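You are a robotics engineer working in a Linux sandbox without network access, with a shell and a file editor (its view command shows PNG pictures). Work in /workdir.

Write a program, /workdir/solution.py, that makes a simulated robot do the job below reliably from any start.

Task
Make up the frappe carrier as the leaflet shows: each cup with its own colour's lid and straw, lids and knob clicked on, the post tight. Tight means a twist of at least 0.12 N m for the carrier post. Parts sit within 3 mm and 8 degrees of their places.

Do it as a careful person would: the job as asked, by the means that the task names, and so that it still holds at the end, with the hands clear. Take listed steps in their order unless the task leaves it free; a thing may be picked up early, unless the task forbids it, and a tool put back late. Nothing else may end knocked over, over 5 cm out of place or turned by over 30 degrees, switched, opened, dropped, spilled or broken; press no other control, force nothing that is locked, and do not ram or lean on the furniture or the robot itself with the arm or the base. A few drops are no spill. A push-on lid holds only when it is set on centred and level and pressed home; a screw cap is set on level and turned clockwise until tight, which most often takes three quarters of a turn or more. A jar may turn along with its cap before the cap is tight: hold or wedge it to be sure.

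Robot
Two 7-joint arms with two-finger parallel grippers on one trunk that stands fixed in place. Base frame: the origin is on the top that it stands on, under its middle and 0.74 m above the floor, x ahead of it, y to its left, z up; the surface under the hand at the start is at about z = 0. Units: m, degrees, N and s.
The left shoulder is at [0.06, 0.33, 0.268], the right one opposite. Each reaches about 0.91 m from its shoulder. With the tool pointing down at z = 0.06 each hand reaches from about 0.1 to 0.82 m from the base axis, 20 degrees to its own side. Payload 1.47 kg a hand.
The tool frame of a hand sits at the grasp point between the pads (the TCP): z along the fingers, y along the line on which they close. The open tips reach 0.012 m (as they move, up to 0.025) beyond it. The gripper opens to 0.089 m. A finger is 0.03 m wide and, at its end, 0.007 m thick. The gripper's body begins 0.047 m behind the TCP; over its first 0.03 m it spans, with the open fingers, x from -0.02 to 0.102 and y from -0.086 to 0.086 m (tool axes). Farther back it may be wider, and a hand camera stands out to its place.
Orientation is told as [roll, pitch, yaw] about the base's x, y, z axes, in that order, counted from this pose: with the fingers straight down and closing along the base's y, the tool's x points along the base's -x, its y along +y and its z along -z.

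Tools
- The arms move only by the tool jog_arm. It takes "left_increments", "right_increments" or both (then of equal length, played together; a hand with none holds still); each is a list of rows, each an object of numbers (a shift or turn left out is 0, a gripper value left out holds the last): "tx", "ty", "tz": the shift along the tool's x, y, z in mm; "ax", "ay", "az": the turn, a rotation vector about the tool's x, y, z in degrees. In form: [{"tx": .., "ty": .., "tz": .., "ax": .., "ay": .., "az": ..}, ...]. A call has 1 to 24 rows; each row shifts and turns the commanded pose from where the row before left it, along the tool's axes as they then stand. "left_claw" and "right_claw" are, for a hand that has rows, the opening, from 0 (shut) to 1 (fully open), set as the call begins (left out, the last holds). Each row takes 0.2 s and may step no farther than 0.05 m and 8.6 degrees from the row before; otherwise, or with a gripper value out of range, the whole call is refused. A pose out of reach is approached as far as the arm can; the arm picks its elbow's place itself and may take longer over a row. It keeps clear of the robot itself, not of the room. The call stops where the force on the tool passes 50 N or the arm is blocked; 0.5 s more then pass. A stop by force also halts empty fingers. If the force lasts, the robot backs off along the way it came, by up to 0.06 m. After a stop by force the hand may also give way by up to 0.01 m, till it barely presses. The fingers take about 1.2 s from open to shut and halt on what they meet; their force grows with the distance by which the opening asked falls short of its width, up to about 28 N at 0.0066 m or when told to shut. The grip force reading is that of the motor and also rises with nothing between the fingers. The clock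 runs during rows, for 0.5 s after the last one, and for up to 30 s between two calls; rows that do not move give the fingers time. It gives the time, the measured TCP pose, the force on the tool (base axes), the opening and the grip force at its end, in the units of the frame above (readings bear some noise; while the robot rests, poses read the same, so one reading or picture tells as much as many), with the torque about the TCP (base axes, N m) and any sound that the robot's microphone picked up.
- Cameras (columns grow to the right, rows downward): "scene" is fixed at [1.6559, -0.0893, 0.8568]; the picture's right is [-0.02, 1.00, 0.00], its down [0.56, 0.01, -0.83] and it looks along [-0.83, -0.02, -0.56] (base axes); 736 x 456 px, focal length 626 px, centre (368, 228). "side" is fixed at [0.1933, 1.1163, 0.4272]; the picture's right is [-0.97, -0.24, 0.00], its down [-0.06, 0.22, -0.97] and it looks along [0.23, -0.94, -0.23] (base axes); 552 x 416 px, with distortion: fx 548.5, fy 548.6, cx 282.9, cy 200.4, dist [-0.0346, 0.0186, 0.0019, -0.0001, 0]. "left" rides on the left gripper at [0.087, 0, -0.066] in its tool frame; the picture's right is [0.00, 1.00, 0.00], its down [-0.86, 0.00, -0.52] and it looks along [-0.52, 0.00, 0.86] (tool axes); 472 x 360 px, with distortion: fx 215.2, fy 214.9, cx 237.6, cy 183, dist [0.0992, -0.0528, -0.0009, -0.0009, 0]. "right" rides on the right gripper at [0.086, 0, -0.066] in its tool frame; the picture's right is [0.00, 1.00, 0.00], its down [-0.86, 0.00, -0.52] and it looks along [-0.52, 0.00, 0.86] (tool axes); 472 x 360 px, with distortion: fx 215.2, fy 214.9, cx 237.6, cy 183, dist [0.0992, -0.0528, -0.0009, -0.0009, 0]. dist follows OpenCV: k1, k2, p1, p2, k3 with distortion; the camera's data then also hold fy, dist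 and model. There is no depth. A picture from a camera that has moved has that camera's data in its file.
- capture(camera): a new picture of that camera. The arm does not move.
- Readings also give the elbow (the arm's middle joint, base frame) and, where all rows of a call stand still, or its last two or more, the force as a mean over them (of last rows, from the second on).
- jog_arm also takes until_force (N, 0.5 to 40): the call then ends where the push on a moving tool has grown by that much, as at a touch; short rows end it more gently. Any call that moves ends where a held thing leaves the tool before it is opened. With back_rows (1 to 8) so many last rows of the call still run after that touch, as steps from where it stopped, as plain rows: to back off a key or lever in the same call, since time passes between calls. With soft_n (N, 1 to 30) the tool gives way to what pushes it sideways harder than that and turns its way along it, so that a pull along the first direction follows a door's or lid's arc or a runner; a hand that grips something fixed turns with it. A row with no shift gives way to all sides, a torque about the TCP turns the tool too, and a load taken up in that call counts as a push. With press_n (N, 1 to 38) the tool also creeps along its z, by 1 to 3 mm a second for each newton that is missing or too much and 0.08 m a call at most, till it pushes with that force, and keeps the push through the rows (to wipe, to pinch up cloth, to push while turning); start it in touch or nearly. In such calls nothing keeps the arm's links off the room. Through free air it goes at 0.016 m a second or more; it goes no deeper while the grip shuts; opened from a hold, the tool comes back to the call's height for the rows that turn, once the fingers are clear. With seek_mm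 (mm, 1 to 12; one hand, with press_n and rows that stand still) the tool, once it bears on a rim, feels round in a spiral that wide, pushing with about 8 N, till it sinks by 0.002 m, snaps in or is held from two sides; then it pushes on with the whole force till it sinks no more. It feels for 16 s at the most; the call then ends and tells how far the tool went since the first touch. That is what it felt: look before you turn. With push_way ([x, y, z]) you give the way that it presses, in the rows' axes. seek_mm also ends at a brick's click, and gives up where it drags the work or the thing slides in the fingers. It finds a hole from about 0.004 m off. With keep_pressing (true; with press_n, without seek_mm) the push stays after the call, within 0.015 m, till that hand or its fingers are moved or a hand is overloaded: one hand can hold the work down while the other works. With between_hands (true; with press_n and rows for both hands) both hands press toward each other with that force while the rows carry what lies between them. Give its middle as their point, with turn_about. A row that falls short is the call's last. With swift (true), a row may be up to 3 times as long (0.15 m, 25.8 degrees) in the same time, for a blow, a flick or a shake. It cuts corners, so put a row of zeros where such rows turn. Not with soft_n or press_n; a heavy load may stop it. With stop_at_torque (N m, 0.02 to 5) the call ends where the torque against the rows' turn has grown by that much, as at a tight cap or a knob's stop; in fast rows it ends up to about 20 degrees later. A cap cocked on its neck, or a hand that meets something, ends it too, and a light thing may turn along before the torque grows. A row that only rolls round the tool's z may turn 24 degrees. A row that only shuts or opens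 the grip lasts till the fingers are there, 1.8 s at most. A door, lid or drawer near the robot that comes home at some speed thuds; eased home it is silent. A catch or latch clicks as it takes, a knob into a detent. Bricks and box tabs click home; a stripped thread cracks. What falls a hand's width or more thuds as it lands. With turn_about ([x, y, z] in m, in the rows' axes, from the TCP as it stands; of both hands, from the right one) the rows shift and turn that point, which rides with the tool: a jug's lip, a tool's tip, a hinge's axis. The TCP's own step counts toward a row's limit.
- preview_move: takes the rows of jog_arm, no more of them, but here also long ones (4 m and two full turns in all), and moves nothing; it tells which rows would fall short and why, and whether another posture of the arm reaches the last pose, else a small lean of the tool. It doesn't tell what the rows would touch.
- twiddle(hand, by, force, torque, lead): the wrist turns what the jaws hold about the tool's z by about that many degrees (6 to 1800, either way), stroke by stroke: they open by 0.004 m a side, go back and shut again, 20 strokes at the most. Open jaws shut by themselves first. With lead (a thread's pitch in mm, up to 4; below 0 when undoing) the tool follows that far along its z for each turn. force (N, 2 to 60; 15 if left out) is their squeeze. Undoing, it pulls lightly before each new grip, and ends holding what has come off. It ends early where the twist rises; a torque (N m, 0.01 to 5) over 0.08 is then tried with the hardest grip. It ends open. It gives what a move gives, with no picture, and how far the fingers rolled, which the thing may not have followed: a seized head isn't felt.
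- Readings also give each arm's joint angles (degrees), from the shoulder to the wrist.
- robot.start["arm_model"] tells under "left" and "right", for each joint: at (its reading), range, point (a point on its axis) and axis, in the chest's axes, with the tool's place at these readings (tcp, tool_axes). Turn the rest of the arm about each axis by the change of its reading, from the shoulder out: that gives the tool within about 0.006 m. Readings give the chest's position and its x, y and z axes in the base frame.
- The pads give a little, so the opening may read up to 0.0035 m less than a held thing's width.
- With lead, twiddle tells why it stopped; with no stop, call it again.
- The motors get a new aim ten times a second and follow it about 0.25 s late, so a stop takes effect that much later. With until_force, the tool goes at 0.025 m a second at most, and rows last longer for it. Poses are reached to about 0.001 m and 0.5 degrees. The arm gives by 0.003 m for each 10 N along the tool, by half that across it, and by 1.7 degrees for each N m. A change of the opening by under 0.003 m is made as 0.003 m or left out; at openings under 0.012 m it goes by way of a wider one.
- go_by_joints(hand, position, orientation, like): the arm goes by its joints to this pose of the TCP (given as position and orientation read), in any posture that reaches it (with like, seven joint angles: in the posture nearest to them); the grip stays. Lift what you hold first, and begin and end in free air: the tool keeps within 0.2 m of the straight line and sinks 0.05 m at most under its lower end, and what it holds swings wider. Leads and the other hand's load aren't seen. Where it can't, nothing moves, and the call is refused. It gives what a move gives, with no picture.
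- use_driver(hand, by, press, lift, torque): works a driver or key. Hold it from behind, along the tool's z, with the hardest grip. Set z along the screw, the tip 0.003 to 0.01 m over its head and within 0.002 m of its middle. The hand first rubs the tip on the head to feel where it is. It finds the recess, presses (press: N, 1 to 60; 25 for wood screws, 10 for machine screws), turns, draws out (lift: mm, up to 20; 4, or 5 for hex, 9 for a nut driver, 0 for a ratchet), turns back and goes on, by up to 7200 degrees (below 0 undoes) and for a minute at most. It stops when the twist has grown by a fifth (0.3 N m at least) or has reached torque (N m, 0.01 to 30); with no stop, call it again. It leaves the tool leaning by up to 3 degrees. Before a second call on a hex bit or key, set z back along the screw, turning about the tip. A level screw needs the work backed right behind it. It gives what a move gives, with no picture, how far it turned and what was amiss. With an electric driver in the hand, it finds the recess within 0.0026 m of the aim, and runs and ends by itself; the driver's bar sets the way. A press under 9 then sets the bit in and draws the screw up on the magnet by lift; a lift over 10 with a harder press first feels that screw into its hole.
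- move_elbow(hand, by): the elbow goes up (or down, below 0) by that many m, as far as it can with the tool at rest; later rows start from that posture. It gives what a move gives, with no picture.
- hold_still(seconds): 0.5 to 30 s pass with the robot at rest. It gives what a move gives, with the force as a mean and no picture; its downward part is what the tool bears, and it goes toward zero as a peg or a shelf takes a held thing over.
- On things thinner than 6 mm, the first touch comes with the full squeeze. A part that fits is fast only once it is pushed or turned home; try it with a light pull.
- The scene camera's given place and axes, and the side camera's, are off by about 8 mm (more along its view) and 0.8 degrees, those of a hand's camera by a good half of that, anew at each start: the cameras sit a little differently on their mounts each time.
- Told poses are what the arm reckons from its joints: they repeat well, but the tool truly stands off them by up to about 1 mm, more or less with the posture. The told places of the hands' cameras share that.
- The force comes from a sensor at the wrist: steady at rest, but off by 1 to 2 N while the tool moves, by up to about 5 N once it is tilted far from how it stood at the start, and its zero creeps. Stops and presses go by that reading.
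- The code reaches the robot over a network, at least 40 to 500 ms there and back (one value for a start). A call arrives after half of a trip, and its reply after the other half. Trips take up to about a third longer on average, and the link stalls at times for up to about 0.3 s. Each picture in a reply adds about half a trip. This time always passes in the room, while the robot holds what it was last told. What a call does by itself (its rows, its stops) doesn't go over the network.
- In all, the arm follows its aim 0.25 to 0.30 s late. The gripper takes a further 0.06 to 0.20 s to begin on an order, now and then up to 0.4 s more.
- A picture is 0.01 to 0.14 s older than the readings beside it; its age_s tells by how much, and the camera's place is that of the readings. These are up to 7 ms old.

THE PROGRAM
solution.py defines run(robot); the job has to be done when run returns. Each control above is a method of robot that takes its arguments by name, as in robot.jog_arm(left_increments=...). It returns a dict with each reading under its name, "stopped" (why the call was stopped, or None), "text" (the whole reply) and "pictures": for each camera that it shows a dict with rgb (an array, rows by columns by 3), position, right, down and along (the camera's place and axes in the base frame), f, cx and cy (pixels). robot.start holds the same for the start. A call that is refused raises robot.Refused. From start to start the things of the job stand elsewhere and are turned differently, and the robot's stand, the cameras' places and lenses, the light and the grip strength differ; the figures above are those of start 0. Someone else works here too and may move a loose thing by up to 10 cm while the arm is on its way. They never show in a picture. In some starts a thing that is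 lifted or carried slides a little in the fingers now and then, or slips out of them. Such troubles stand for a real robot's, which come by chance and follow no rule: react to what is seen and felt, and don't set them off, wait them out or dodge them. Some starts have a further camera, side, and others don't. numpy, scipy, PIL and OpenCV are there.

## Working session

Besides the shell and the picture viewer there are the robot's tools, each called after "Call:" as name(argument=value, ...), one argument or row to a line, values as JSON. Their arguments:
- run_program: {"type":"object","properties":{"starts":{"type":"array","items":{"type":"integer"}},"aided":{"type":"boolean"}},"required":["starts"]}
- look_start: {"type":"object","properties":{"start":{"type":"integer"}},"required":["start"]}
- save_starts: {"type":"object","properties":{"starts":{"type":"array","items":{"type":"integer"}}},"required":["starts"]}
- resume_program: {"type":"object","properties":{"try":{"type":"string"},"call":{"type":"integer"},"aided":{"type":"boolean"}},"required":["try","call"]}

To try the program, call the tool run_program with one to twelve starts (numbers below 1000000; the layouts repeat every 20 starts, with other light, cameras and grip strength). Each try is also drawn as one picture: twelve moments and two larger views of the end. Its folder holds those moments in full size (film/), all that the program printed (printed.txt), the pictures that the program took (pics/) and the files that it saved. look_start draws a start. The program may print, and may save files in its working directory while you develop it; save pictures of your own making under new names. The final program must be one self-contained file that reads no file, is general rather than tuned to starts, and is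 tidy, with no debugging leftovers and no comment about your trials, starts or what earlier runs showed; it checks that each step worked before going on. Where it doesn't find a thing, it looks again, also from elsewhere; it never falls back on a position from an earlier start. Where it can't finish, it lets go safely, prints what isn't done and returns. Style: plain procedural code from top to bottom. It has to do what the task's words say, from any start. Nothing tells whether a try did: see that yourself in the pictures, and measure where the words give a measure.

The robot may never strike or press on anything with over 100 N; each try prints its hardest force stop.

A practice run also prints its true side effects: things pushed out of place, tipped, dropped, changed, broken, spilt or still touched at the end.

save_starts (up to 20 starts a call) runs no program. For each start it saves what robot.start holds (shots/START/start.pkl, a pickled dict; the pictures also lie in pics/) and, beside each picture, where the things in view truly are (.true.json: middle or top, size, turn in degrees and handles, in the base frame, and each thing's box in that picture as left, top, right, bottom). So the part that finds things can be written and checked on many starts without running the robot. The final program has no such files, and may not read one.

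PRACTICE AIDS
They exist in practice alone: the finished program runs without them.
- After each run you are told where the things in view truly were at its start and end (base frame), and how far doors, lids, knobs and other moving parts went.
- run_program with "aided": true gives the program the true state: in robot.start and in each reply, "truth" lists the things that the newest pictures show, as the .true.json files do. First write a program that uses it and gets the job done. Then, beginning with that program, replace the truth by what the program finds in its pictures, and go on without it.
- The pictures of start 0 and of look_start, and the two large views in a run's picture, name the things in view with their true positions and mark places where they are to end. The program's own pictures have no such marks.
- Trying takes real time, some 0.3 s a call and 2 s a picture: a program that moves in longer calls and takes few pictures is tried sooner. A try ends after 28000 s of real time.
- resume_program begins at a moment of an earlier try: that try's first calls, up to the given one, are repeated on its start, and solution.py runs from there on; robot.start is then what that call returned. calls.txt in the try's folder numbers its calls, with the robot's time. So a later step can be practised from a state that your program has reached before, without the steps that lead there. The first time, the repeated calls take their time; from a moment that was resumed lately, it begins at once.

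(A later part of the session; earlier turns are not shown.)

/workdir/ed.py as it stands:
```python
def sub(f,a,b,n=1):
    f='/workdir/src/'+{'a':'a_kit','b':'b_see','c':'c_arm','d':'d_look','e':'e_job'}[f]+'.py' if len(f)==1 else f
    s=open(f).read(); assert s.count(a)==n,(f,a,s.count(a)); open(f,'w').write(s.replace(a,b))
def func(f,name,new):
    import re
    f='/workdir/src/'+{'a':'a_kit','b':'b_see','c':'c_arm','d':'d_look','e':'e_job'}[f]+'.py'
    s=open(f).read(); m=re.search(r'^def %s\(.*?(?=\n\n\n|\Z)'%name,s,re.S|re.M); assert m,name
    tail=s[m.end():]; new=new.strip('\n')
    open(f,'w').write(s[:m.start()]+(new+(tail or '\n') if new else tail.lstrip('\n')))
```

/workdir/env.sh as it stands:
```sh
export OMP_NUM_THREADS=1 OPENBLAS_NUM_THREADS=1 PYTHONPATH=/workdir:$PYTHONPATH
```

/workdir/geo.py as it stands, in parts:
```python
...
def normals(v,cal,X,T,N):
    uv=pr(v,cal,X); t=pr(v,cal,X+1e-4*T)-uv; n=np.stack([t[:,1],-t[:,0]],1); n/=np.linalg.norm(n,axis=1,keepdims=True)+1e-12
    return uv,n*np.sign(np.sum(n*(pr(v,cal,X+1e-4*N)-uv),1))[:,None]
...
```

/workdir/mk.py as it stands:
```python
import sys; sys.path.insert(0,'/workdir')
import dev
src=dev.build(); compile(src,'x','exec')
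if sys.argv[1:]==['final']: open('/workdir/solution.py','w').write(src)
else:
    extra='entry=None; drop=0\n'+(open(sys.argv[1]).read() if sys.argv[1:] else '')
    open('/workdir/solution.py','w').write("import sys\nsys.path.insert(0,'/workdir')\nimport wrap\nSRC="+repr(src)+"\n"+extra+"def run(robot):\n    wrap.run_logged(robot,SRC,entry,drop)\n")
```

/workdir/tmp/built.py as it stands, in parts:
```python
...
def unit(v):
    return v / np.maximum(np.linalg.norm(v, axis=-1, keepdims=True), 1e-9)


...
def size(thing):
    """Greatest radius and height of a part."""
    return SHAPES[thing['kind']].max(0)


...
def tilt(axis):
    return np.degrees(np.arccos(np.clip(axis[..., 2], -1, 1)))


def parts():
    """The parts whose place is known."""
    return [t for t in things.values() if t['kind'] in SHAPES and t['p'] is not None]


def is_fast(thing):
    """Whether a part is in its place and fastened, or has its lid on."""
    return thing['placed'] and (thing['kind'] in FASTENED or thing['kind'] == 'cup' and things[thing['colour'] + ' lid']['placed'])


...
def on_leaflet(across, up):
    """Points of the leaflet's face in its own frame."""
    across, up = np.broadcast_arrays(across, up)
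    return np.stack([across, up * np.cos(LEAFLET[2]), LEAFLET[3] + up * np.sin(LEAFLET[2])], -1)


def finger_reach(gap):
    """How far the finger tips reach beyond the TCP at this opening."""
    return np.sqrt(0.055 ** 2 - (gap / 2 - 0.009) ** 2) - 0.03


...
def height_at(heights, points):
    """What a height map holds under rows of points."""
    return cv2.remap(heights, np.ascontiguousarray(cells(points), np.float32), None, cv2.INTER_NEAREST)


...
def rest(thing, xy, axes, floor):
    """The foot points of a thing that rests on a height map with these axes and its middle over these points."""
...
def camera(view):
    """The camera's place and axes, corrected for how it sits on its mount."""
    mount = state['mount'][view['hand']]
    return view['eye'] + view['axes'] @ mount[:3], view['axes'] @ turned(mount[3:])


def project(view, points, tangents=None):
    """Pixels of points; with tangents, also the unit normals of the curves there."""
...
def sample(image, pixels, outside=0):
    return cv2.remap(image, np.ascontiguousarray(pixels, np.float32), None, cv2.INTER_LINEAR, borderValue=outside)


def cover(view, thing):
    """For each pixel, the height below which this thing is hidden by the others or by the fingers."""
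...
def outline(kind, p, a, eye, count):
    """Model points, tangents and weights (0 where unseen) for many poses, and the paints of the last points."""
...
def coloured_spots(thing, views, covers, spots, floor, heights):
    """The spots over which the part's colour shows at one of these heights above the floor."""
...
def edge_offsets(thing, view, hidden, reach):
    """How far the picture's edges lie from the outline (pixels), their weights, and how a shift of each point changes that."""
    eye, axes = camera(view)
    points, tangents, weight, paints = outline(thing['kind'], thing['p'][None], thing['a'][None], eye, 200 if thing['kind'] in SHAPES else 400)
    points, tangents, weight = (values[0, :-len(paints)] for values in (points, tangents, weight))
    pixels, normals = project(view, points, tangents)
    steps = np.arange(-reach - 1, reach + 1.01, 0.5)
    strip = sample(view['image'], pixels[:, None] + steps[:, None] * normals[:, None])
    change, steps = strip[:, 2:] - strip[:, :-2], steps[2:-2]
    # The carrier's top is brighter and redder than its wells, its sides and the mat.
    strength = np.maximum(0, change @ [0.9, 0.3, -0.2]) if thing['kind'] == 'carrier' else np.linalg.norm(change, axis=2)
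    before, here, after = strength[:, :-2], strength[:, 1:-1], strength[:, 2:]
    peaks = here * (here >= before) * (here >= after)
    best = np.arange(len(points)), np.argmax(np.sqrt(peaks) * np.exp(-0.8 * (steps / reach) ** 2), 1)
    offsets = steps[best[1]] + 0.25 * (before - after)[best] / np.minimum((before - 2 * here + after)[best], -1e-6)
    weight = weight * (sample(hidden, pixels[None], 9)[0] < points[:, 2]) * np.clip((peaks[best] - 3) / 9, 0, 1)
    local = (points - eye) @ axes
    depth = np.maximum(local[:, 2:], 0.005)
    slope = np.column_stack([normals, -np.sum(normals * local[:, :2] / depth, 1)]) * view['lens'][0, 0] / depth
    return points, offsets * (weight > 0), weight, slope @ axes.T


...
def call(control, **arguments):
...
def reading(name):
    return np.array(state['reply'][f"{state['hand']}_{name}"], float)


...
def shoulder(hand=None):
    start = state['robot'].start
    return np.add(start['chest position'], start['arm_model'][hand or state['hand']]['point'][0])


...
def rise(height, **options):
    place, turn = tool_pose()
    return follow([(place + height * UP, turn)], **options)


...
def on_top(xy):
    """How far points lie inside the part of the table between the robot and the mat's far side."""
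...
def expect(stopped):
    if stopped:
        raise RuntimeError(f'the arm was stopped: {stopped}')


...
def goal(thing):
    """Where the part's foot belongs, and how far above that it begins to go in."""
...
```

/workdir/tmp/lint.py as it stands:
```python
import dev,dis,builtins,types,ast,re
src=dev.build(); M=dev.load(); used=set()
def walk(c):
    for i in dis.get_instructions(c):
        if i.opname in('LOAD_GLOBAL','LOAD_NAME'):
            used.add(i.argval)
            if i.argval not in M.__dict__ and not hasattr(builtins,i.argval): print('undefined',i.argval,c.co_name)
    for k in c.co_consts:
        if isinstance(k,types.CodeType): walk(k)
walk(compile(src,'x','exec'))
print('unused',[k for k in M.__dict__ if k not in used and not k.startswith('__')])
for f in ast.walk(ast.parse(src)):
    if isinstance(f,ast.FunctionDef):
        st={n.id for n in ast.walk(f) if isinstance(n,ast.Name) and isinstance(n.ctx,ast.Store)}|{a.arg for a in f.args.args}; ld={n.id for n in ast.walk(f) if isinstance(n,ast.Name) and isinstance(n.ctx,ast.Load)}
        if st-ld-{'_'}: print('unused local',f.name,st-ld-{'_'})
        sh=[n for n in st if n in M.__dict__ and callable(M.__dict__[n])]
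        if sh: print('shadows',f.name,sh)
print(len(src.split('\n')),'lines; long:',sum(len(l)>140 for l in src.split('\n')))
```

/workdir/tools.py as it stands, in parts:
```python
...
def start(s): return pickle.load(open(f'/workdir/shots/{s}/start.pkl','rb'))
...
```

```bash
cd /workdir && . ./env.sh && awk 'length>135 {print FILENAME":"FNR": "length}' src/*.py | wc -l; awk 'length>130' src/*.py | wc -l;  awk 'length>120' src/*.py | wc -l; awk 'length>132 {print FILENAME":"FNR":"$0}' src/*.py | sed 's/src\///'
```

```text
15
27
76
b_see.py:86:        rows += [[*(shape[k] + steps[k] * (i + 0.5) / n), 0, side, 1, *normals[k], *normals[k]] for i in range(n) for side in (1, -1)]
b_see.py:88:        spots = [(0.35, 0.3), (0.5, -0.3), (0.65, 0), (0.8, 0)] if k < len(steps) and steps[k, 1] else [(0.45, 0.8), (0.45, 2.9), (0.45, 5)]
b_see.py:104:        spots += [(on_leaflet(u, s), 'ink') for u, s in ((-0.15, 0.215), (-0.05, 0.12), (-0.108, 0.04), (0.07, 0.045), (0.13, 0.045))]
b_see.py:229:        spots = coloured_spots(thing, views, covers, spots, floors[1], (0.005, 0.022, 0.047, 0.07) if tipped else (size(thing)[1] * 0.6,))
b_see.py:233:    stages = [(150, 1.0), (60, 0.8), (30, 0.6), (12, 0.4), (6, 0.25), (3, 0.15), (1, 0)] if any(free) else [(30, 0.6), (6, 0.3), (1, 0)]
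b_see.py:235:        low, p = (np.concatenate([rest(thing, xy[i:i + 5000], axes[i:i + 5000], floor) for i in range(0, len(xy), 5000)]) for floor in floors)
b_see.py:261:    points, tangents, weight, paints = outline(thing['kind'], thing['p'][None], thing['a'][None], eye, 200 if thing['kind'] in SHAPES else 400)
b_see.py:332:    colours = [sample(view['image'], project(view, points))[sample(cover(view, mat), project(view, points), 9) < 0] for view in views]
c_arm.py:105:    links = [joints[:, a] + (joints[:, b] - joints[:, a]) * share for a, b in ((1, 3), (3, 5), (5, 6)) for share in (0.25, 0.5, 0.75, 1)]
c_arm.py:264:        edge = np.clip(1 - on_top(centres) / 0.15, 0, 3) + np.clip(3 - 12 * np.linalg.norm((centres - shoulder())[..., :2], axis=2), 0, 1)
c_arm.py:265:        risk += 0.5 * edge + 0.5 * (height_at(maps[20], centres) > 0.012) + topples * (1 + 2 * edge + (height_at(maps[48], centres) > 0.012))
c_arm.py:286:        genes = np.vstack([genes, np.repeat(genes, 9, 0) + spread * scale * random.normal(size=(36, 10)) * (random.random((36, 10)) < 0.6)])
c_arm.py:304:    stopped = poses[0][0][2] > place[2] + 0.004 and rise(poses[0][0][2] - place[2], step=spacing) if poses else 'there is no clear way'
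c_arm.py:324:    expect(call('go_by_joints', hand=state['hand'], position=place.tolist(), orientation=angles.tolist(), like=joints.tolist())['stopped'])
d_look.py:29:    return np.subtract(start['pictures'][hand]['position'], start[hand + '_position']) @ turn, start['pictures'][hand]['along'] @ turn
d_look.py:48:    costs += 0.5 * np.linalg.norm(places - reading('position'), axis=1) + 3 * np.linalg.norm(sights, axis=1) + 2 * (unit(sights)[:, 2] < 0.7)
e_job.py:49:            yield foot + [0, -sides.mean(), finger_reach(width)], axis, width, MAKESHIFT + abs(np.sin(2 * skew)) + 30 * abs(aside) - 200 * (depth - 0.006), False
e_job.py:59:        room = np.linalg.norm(points - along[:, None] * axis, axis=1) - np.interp(along - 0.001 * (cost < MAKESHIFT), heights, radii, -1, -1)
e_job.py:61:            ways += [(foot, axis, width, min(width + 0.014, FULL_GAP), cost, fitting), (foot, axis, width, width + 0.007, cost + 1, fitting)]
e_job.py:168:    loose = [other for other in parts() if other is not thing and not is_fast(other) and (other['kind'] != 'straw' or tilt(other['a']) > 10)]
e_job.py:332:        if held > 0.3 and np.linalg.norm(goal(thing)[0] - p) + np.linalg.norm(thing['p'] - expected) < 0.005 and tilt(thing['a']) < 4:
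```

```bash
cd /workdir && . ./env.sh && cp -r src tmp/src_017 && python3 - <<'EOF'
from ed import *
sub('b',"""        rows += [[*(shape[k] + steps[k] * (i + 0.5) / n), 0, side, 1, *normals[k], *normals[k]] for i in range(n) for side in (1, -1)]
""","""        rows += [[*(shape[k] + steps[k] * (i + 0.5) / n), 0, side, 1, *normals[k], *normals[k]]
                 for i in range(n) for side in (1, -1)]
""")
sub('b',"""        spots = [(0.35, 0.3), (0.5, -0.3), (0.65, 0), (0.8, 0)] if k < len(steps) and steps[k, 1] else [(0.45, 0.8), (0.45, 2.9), (0.45, 5)]
""","""        wall = k < len(steps) and steps[k, 1]
        spots = [(0.35, 0.3), (0.5, -0.3), (0.65, 0), (0.8, 0)] if wall else [(0.45, 0.8), (0.45, 2.9), (0.45, 5)]
""")
sub('b',"""        spots += [(on_leaflet(u, s), 'ink') for u, s in ((-0.15, 0.215), (-0.05, 0.12), (-0.108, 0.04), (0.07, 0.045), (0.13, 0.045))]
""","""        spots += [(on_leaflet(u, s), 'ink')
                  for u, s in ((-0.15, 0.215), (-0.05, 0.12), (-0.108, 0.04), (0.07, 0.045), (0.13, 0.045))]
""")
sub('b',"""        spots = coloured_spots(thing, views, covers, spots, floors[1], (0.005, 0.022, 0.047, 0.07) if tipped else (size(thing)[1] * 0.6,))
""","""        heights = (0.005, 0.022, 0.047, 0.07) if tipped else (size(thing)[1] * 0.6,)
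        spots = coloured_spots(thing, views, covers, spots, floors[1], heights)
""")
sub('b',"""    stages = [(150, 1.0), (60, 0.8), (30, 0.6), (12, 0.4), (6, 0.25), (3, 0.15), (1, 0)] if any(free) else [(30, 0.6), (6, 0.3), (1, 0)]
    for stage, (keep, spread) in enumerate(stages):
        low, p = (np.concatenate([rest(thing, xy[i:i + 5000], axes[i:i + 5000], floor) for i in range(0, len(xy), 5000)]) for floor in floors)
""","""    stages = [(150, 1.0), (60, 0.8), (30, 0.6), (12, 0.4), (6, 0.25), (3, 0.15)] if any(free) else [(30, 0.6), (6, 0.3)]
    for stage, (keep, spread) in enumerate(stages + [(1, 0)]):
        low, p = (np.concatenate([rest(thing, xy[i:i + 5000], axes[i:i + 5000], floor) for i in range(0, len(xy), 5000)])
                  for floor in floors)
""")
sub('b',"""    eye, axes = camera(view)
    points, tangents, weight, paints = outline(thing['kind'], thing['p'][None], thing['a'][None], eye, 200 if thing['kind'] in SHAPES else 400)
""","""    (eye, axes), count = camera(view), 200 if thing['kind'] in SHAPES else 400
    points, tangents, weight, paints = outline(thing['kind'], thing['p'][None], thing['a'][None], eye, count)
""")
sub('b',"""    colours = [sample(view['image'], project(view, points))[sample(cover(view, mat), project(view, points), 9) < 0] for view in views]
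""","""    colours = [sample(view['image'], project(view, points))[sample(cover(view, mat), project(view, points), 9) < 0]
               for view in views]
""")
sub('c',"""    links = [joints[:, a] + (joints[:, b] - joints[:, a]) * share for a, b in ((1, 3), (3, 5), (5, 6)) for share in (0.25, 0.5, 0.75, 1)]
""","""    links = [joints[:, a] + (joints[:, b] - joints[:, a]) * share
             for a, b in ((1, 3), (3, 5), (5, 6)) for share in (0.25, 0.5, 0.75, 1)]
""")
sub('c',"""        edge = np.clip(1 - on_top(centres) / 0.15, 0, 3) + np.clip(3 - 12 * np.linalg.norm((centres - shoulder())[..., :2], axis=2), 0, 1)
        risk += 0.5 * edge + 0.5 * (height_at(maps[20], centres) > 0.012) + topples * (1 + 2 * edge + (height_at(maps[48], centres) > 0.012))
""","""        from_arm = np.linalg.norm((centres - shoulder())[..., :2], axis=2)
        edge = np.clip(1 - on_top(centres) / 0.15, 0, 3) + np.clip(3 - 12 * from_arm, 0, 1)
        over_things, near_things = (height_at(maps[margin], centres) > 0.012 for margin in (20, 48))
        risk += 0.5 * edge + 0.5 * over_things + topples * (1 + 2 * edge + near_things)
""")
sub('c',"""        genes = np.vstack([genes, np.repeat(genes, 9, 0) + spread * scale * random.normal(size=(36, 10)) * (random.random((36, 10)) < 0.6)])
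""","""        changes = spread * scale * random.normal(size=(36, 10)) * (random.random((36, 10)) < 0.6)
        genes = np.vstack([genes, np.repeat(genes, 9, 0) + changes])
""")
sub('c',"""    stopped = poses[0][0][2] > place[2] + 0.004 and rise(poses[0][0][2] - place[2], step=spacing) if poses else 'there is no clear way'
    leg = 7 if max(tilt(-turn[:, 2]), tilt(-end_turn[:, 2])) > 22 else 99  # A leaning tool makes the elbow swing out.
    poses = [*poses[1:], poses[-1], (end, end_turn)] if poses else []
""","""    stopped = 'there is no clear way'
    if poses:
        climb, poses = poses[0][0][2] - place[2], [*poses[1:], poses[-1], (end, end_turn)]
        stopped = rise(climb, step=spacing) if climb > 0.004 else None
    leg = 7 if max(tilt(-turn[:, 2]), tilt(-end_turn[:, 2])) > 22 else 99  # A leaning tool makes the elbow swing out.
""")
sub('c',"""    expect(call('go_by_joints', hand=state['hand'], position=place.tolist(), orientation=angles.tolist(), like=joints.tolist())['stopped'])
""","""    reply = call('go_by_joints', hand=state['hand'], position=place.tolist(), orientation=angles.tolist(), like=joints.tolist())
    expect(reply['stopped'])
""")
sub('d',"""    return np.subtract(start['pictures'][hand]['position'], start[hand + '_position']) @ turn, start['pictures'][hand]['along'] @ turn
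""","""    picture = start['pictures'][hand]
    return np.subtract(picture['position'], start[hand + '_position']) @ turn, picture['along'] @ turn
""")
sub('d',"""    costs += 0.5 * np.linalg.norm(places - reading('position'), axis=1) + 3 * np.linalg.norm(sights, axis=1) + 2 * (unit(sights)[:, 2] < 0.7)
""","""    costs += 0.5 * np.linalg.norm(places - reading('position'), axis=1)
    costs += 3 * np.linalg.norm(sights, axis=1) + 2 * (unit(sights)[:, 2] < 0.7)
""")
sub('e',"""            yield foot + [0, -sides.mean(), finger_reach(width)], axis, width, MAKESHIFT + abs(np.sin(2 * skew)) + 30 * abs(aside) - 200 * (depth - 0.006), False
""","""            cost = MAKESHIFT + abs(np.sin(2 * skew)) + 30 * abs(aside) - 200 * (depth - 0.006)
            yield foot + [0, -sides.mean(), finger_reach(width)], axis, width, cost, False
""")
sub('e',"""        room = np.linalg.norm(points - along[:, None] * axis, axis=1) - np.interp(along - 0.001 * (cost < MAKESHIFT), heights, radii, -1, -1)
        if room.min() > -0.0015:
            ways += [(foot, axis, width, min(width + 0.014, FULL_GAP), cost, fitting), (foot, axis, width, width + 0.007, cost + 1, fitting)]
""","""        thickness = np.interp(along - 0.001 * (cost < MAKESHIFT), heights, radii, -1, -1)
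        if np.min(np.linalg.norm(points - along[:, None] * axis, axis=1) - thickness) > -0.0015:
            ways.append((foot, axis, width, min(width + 0.014, FULL_GAP), cost, fitting))
            ways.append((foot, axis, width, width + 0.007, cost + 1, fitting))
""")
sub('e',"""    loose = [other for other in parts() if other is not thing and not is_fast(other) and (other['kind'] != 'straw' or tilt(other['a']) > 10)]
""","""    loose = [other for other in parts()
             if other is not thing and not is_fast(other) and (other['kind'] != 'straw' or tilt(other['a']) > 10)]
""")
sub('e',"""        if held > 0.3 and np.linalg.norm(goal(thing)[0] - p) + np.linalg.norm(thing['p'] - expected) < 0.005 and tilt(thing['a']) < 4:
""","""        change = np.linalg.norm(goal(thing)[0] - p) + np.linalg.norm(thing['p'] - expected)
        if held > 0.3 and change < 0.005 and tilt(thing['a']) < 4:
""")
EOF
awk 'length>126 {print FILENAME":"FNR":"$0}' src/*.py | sed 's/src\///'; python3 tmp/lint.py
```

```text
a_kit.py:37:    'knob': [(0, 0, 0, 'dark'), (0.004, 0, 4, 'own'), (0.0105, 0, 0.5, 'own'), (0.0105, 0.014, 0, None), (0.018, 0.018, 0.2, 'own'),
a_kit.py:75:    'straw': [(0.138, 0.008, 0.008), (0.138, 0.008, 0.003), *[(height, 0.008, 0.003) for height in (0.11, 0.075, 0.04, 0.012)]],
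a_kit.py:160:    return thing['placed'] and (thing['kind'] in FASTENED or thing['kind'] == 'cup' and things[thing['colour'] + ' lid']['placed'])
a_kit.py:240:    base += [disc(*on_carrier(*well, 0)[:2], radius, WELL_FLOOR) for well, radius in WELLS if things['carrier']['p'] is not None]
a_kit.py:274:    now, *others = [rest(thing, xy, a, floor)[:, 2] + half * a[:, 2] for a in (unit(axes + k * steeper) for k in (0, 0.2, -0.2))]
b_see.py:83:        rows += [[*shape[k], (i + 0.5) * 2 * np.pi / n, 0, PROFILES[kind][k][2], *normals[k - 1], *normals[k]] for i in range(n)]
b_see.py:105:        spots += [(on_leaflet(u, s), 'grey') for u, s in ((-0.18, 0.15), (-0.08, 0.24), (0.02, 0.22), (0.08, 0.22), (0.17, 0.28))]
b_see.py:157:    tangents = np.where(side[:, None] != 0, np.stack([-z1 * cos, -z1 * sin, r1 + 0 * cos], 2), np.stack([-sin, cos, 0 * cos], 2))
b_see.py:176:        pixels, margin = (project(view, p + a * size(thing)[1] / 2), 100) if thing['kind'] in SHAPES else (project(view, p), 2000)
b_see.py:264:    """How far the picture's edges lie from the outline (pixels), their weights, and how a shift of each point changes that."""
b_see.py:326:    names += [('sugar tin', 'tin', 'pink'), ('coffee tin', 'tin', 'brown'), ('knob', 'knob', 'brown'), ('post', 'post', 'steel')]
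c_arm.py:61:    easy &= (np.abs(joints[:, 4]) < 100) & (joints[:, 5] > 18) & (np.abs(joints[:, 6]) < 145)  # The wrist would flip over or stop.
c_arm.py:62:    easy &= (joints[:, 1] > -70) & (np.linalg.norm((places - shoulder())[:, :2], axis=1) > 0.16)  # The arm would meet its own foot.
c_arm.py:69:        grid = np.stack(np.meshgrid(*[np.linspace(i, j, int(abs(j - i) / spacing) + 2) for i, j in zip(a, b)]), -1).reshape(-1, 3)
c_arm.py:128:            costs[chunk] += np.where(headroom(maps[margin], world) < least, np.inf, 0.5 * (headroom(maps[wider], world) < least))
c_arm.py:170:            rows.append(dict(zip(('tx', 'ty', 'tz', 'ax', 'ay', 'az'), np.r_[shift * 1000, np.degrees(spin) / count].tolist())))
c_arm.py:293:    paths, turns = courses(ends, genes[:1], np.interp(np.linspace(0, along[-1], 3 * int(along[-1] / spacing) + 4), along, share))
c_arm.py:305:        points = np.vstack([points, *((part - sag * UP - place) @ turn @ turned([[0, -0.06, 0], [0, 0.06, 0]]))]).astype(np.float32)
c_arm.py:330:    reply = call('go_by_joints', hand=state['hand'], position=place.tolist(), orientation=angles.tolist(), like=joints.tolist())
e_job.py:34:            cost = abs(lean) / 100 * fitting + 0.25 * rank + 0.3 * (aside != 0) + 3 * (kind == 'post' and (lean, aside) != (0, 0))
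e_job.py:129:    for n, stop in 3 * list(enumerate(resting_poses(thing, maps))) if indirect else []:  # Each round allows for one more stop.
e_job.py:168:        return min(np.linalg.norm((middle(other) - point)[:2]) for point in (middle(thing), goal(thing)[0])[:2 - other['placed']])
e_job.py:516:    return min((thing for thing in waiting if thing['kind'] == waiting[0]['kind']), key=lambda thing: thing['tries'], default=None)
unused ['run']
1886 lines; long: 0
```

```bash
cd /workdir && . ./env.sh && python3 mk.py final && cp solution.py tmp/final_v1.py && python3 -c "import ast;ast.parse(open('solution.py').read())" && grep -n "open(\|import \|truth" solution.py
```

```text
7:import functools
8:import itertools
10:import cv2
11:import numpy as np
12:from scipy.spatial.transform import Rotation
```

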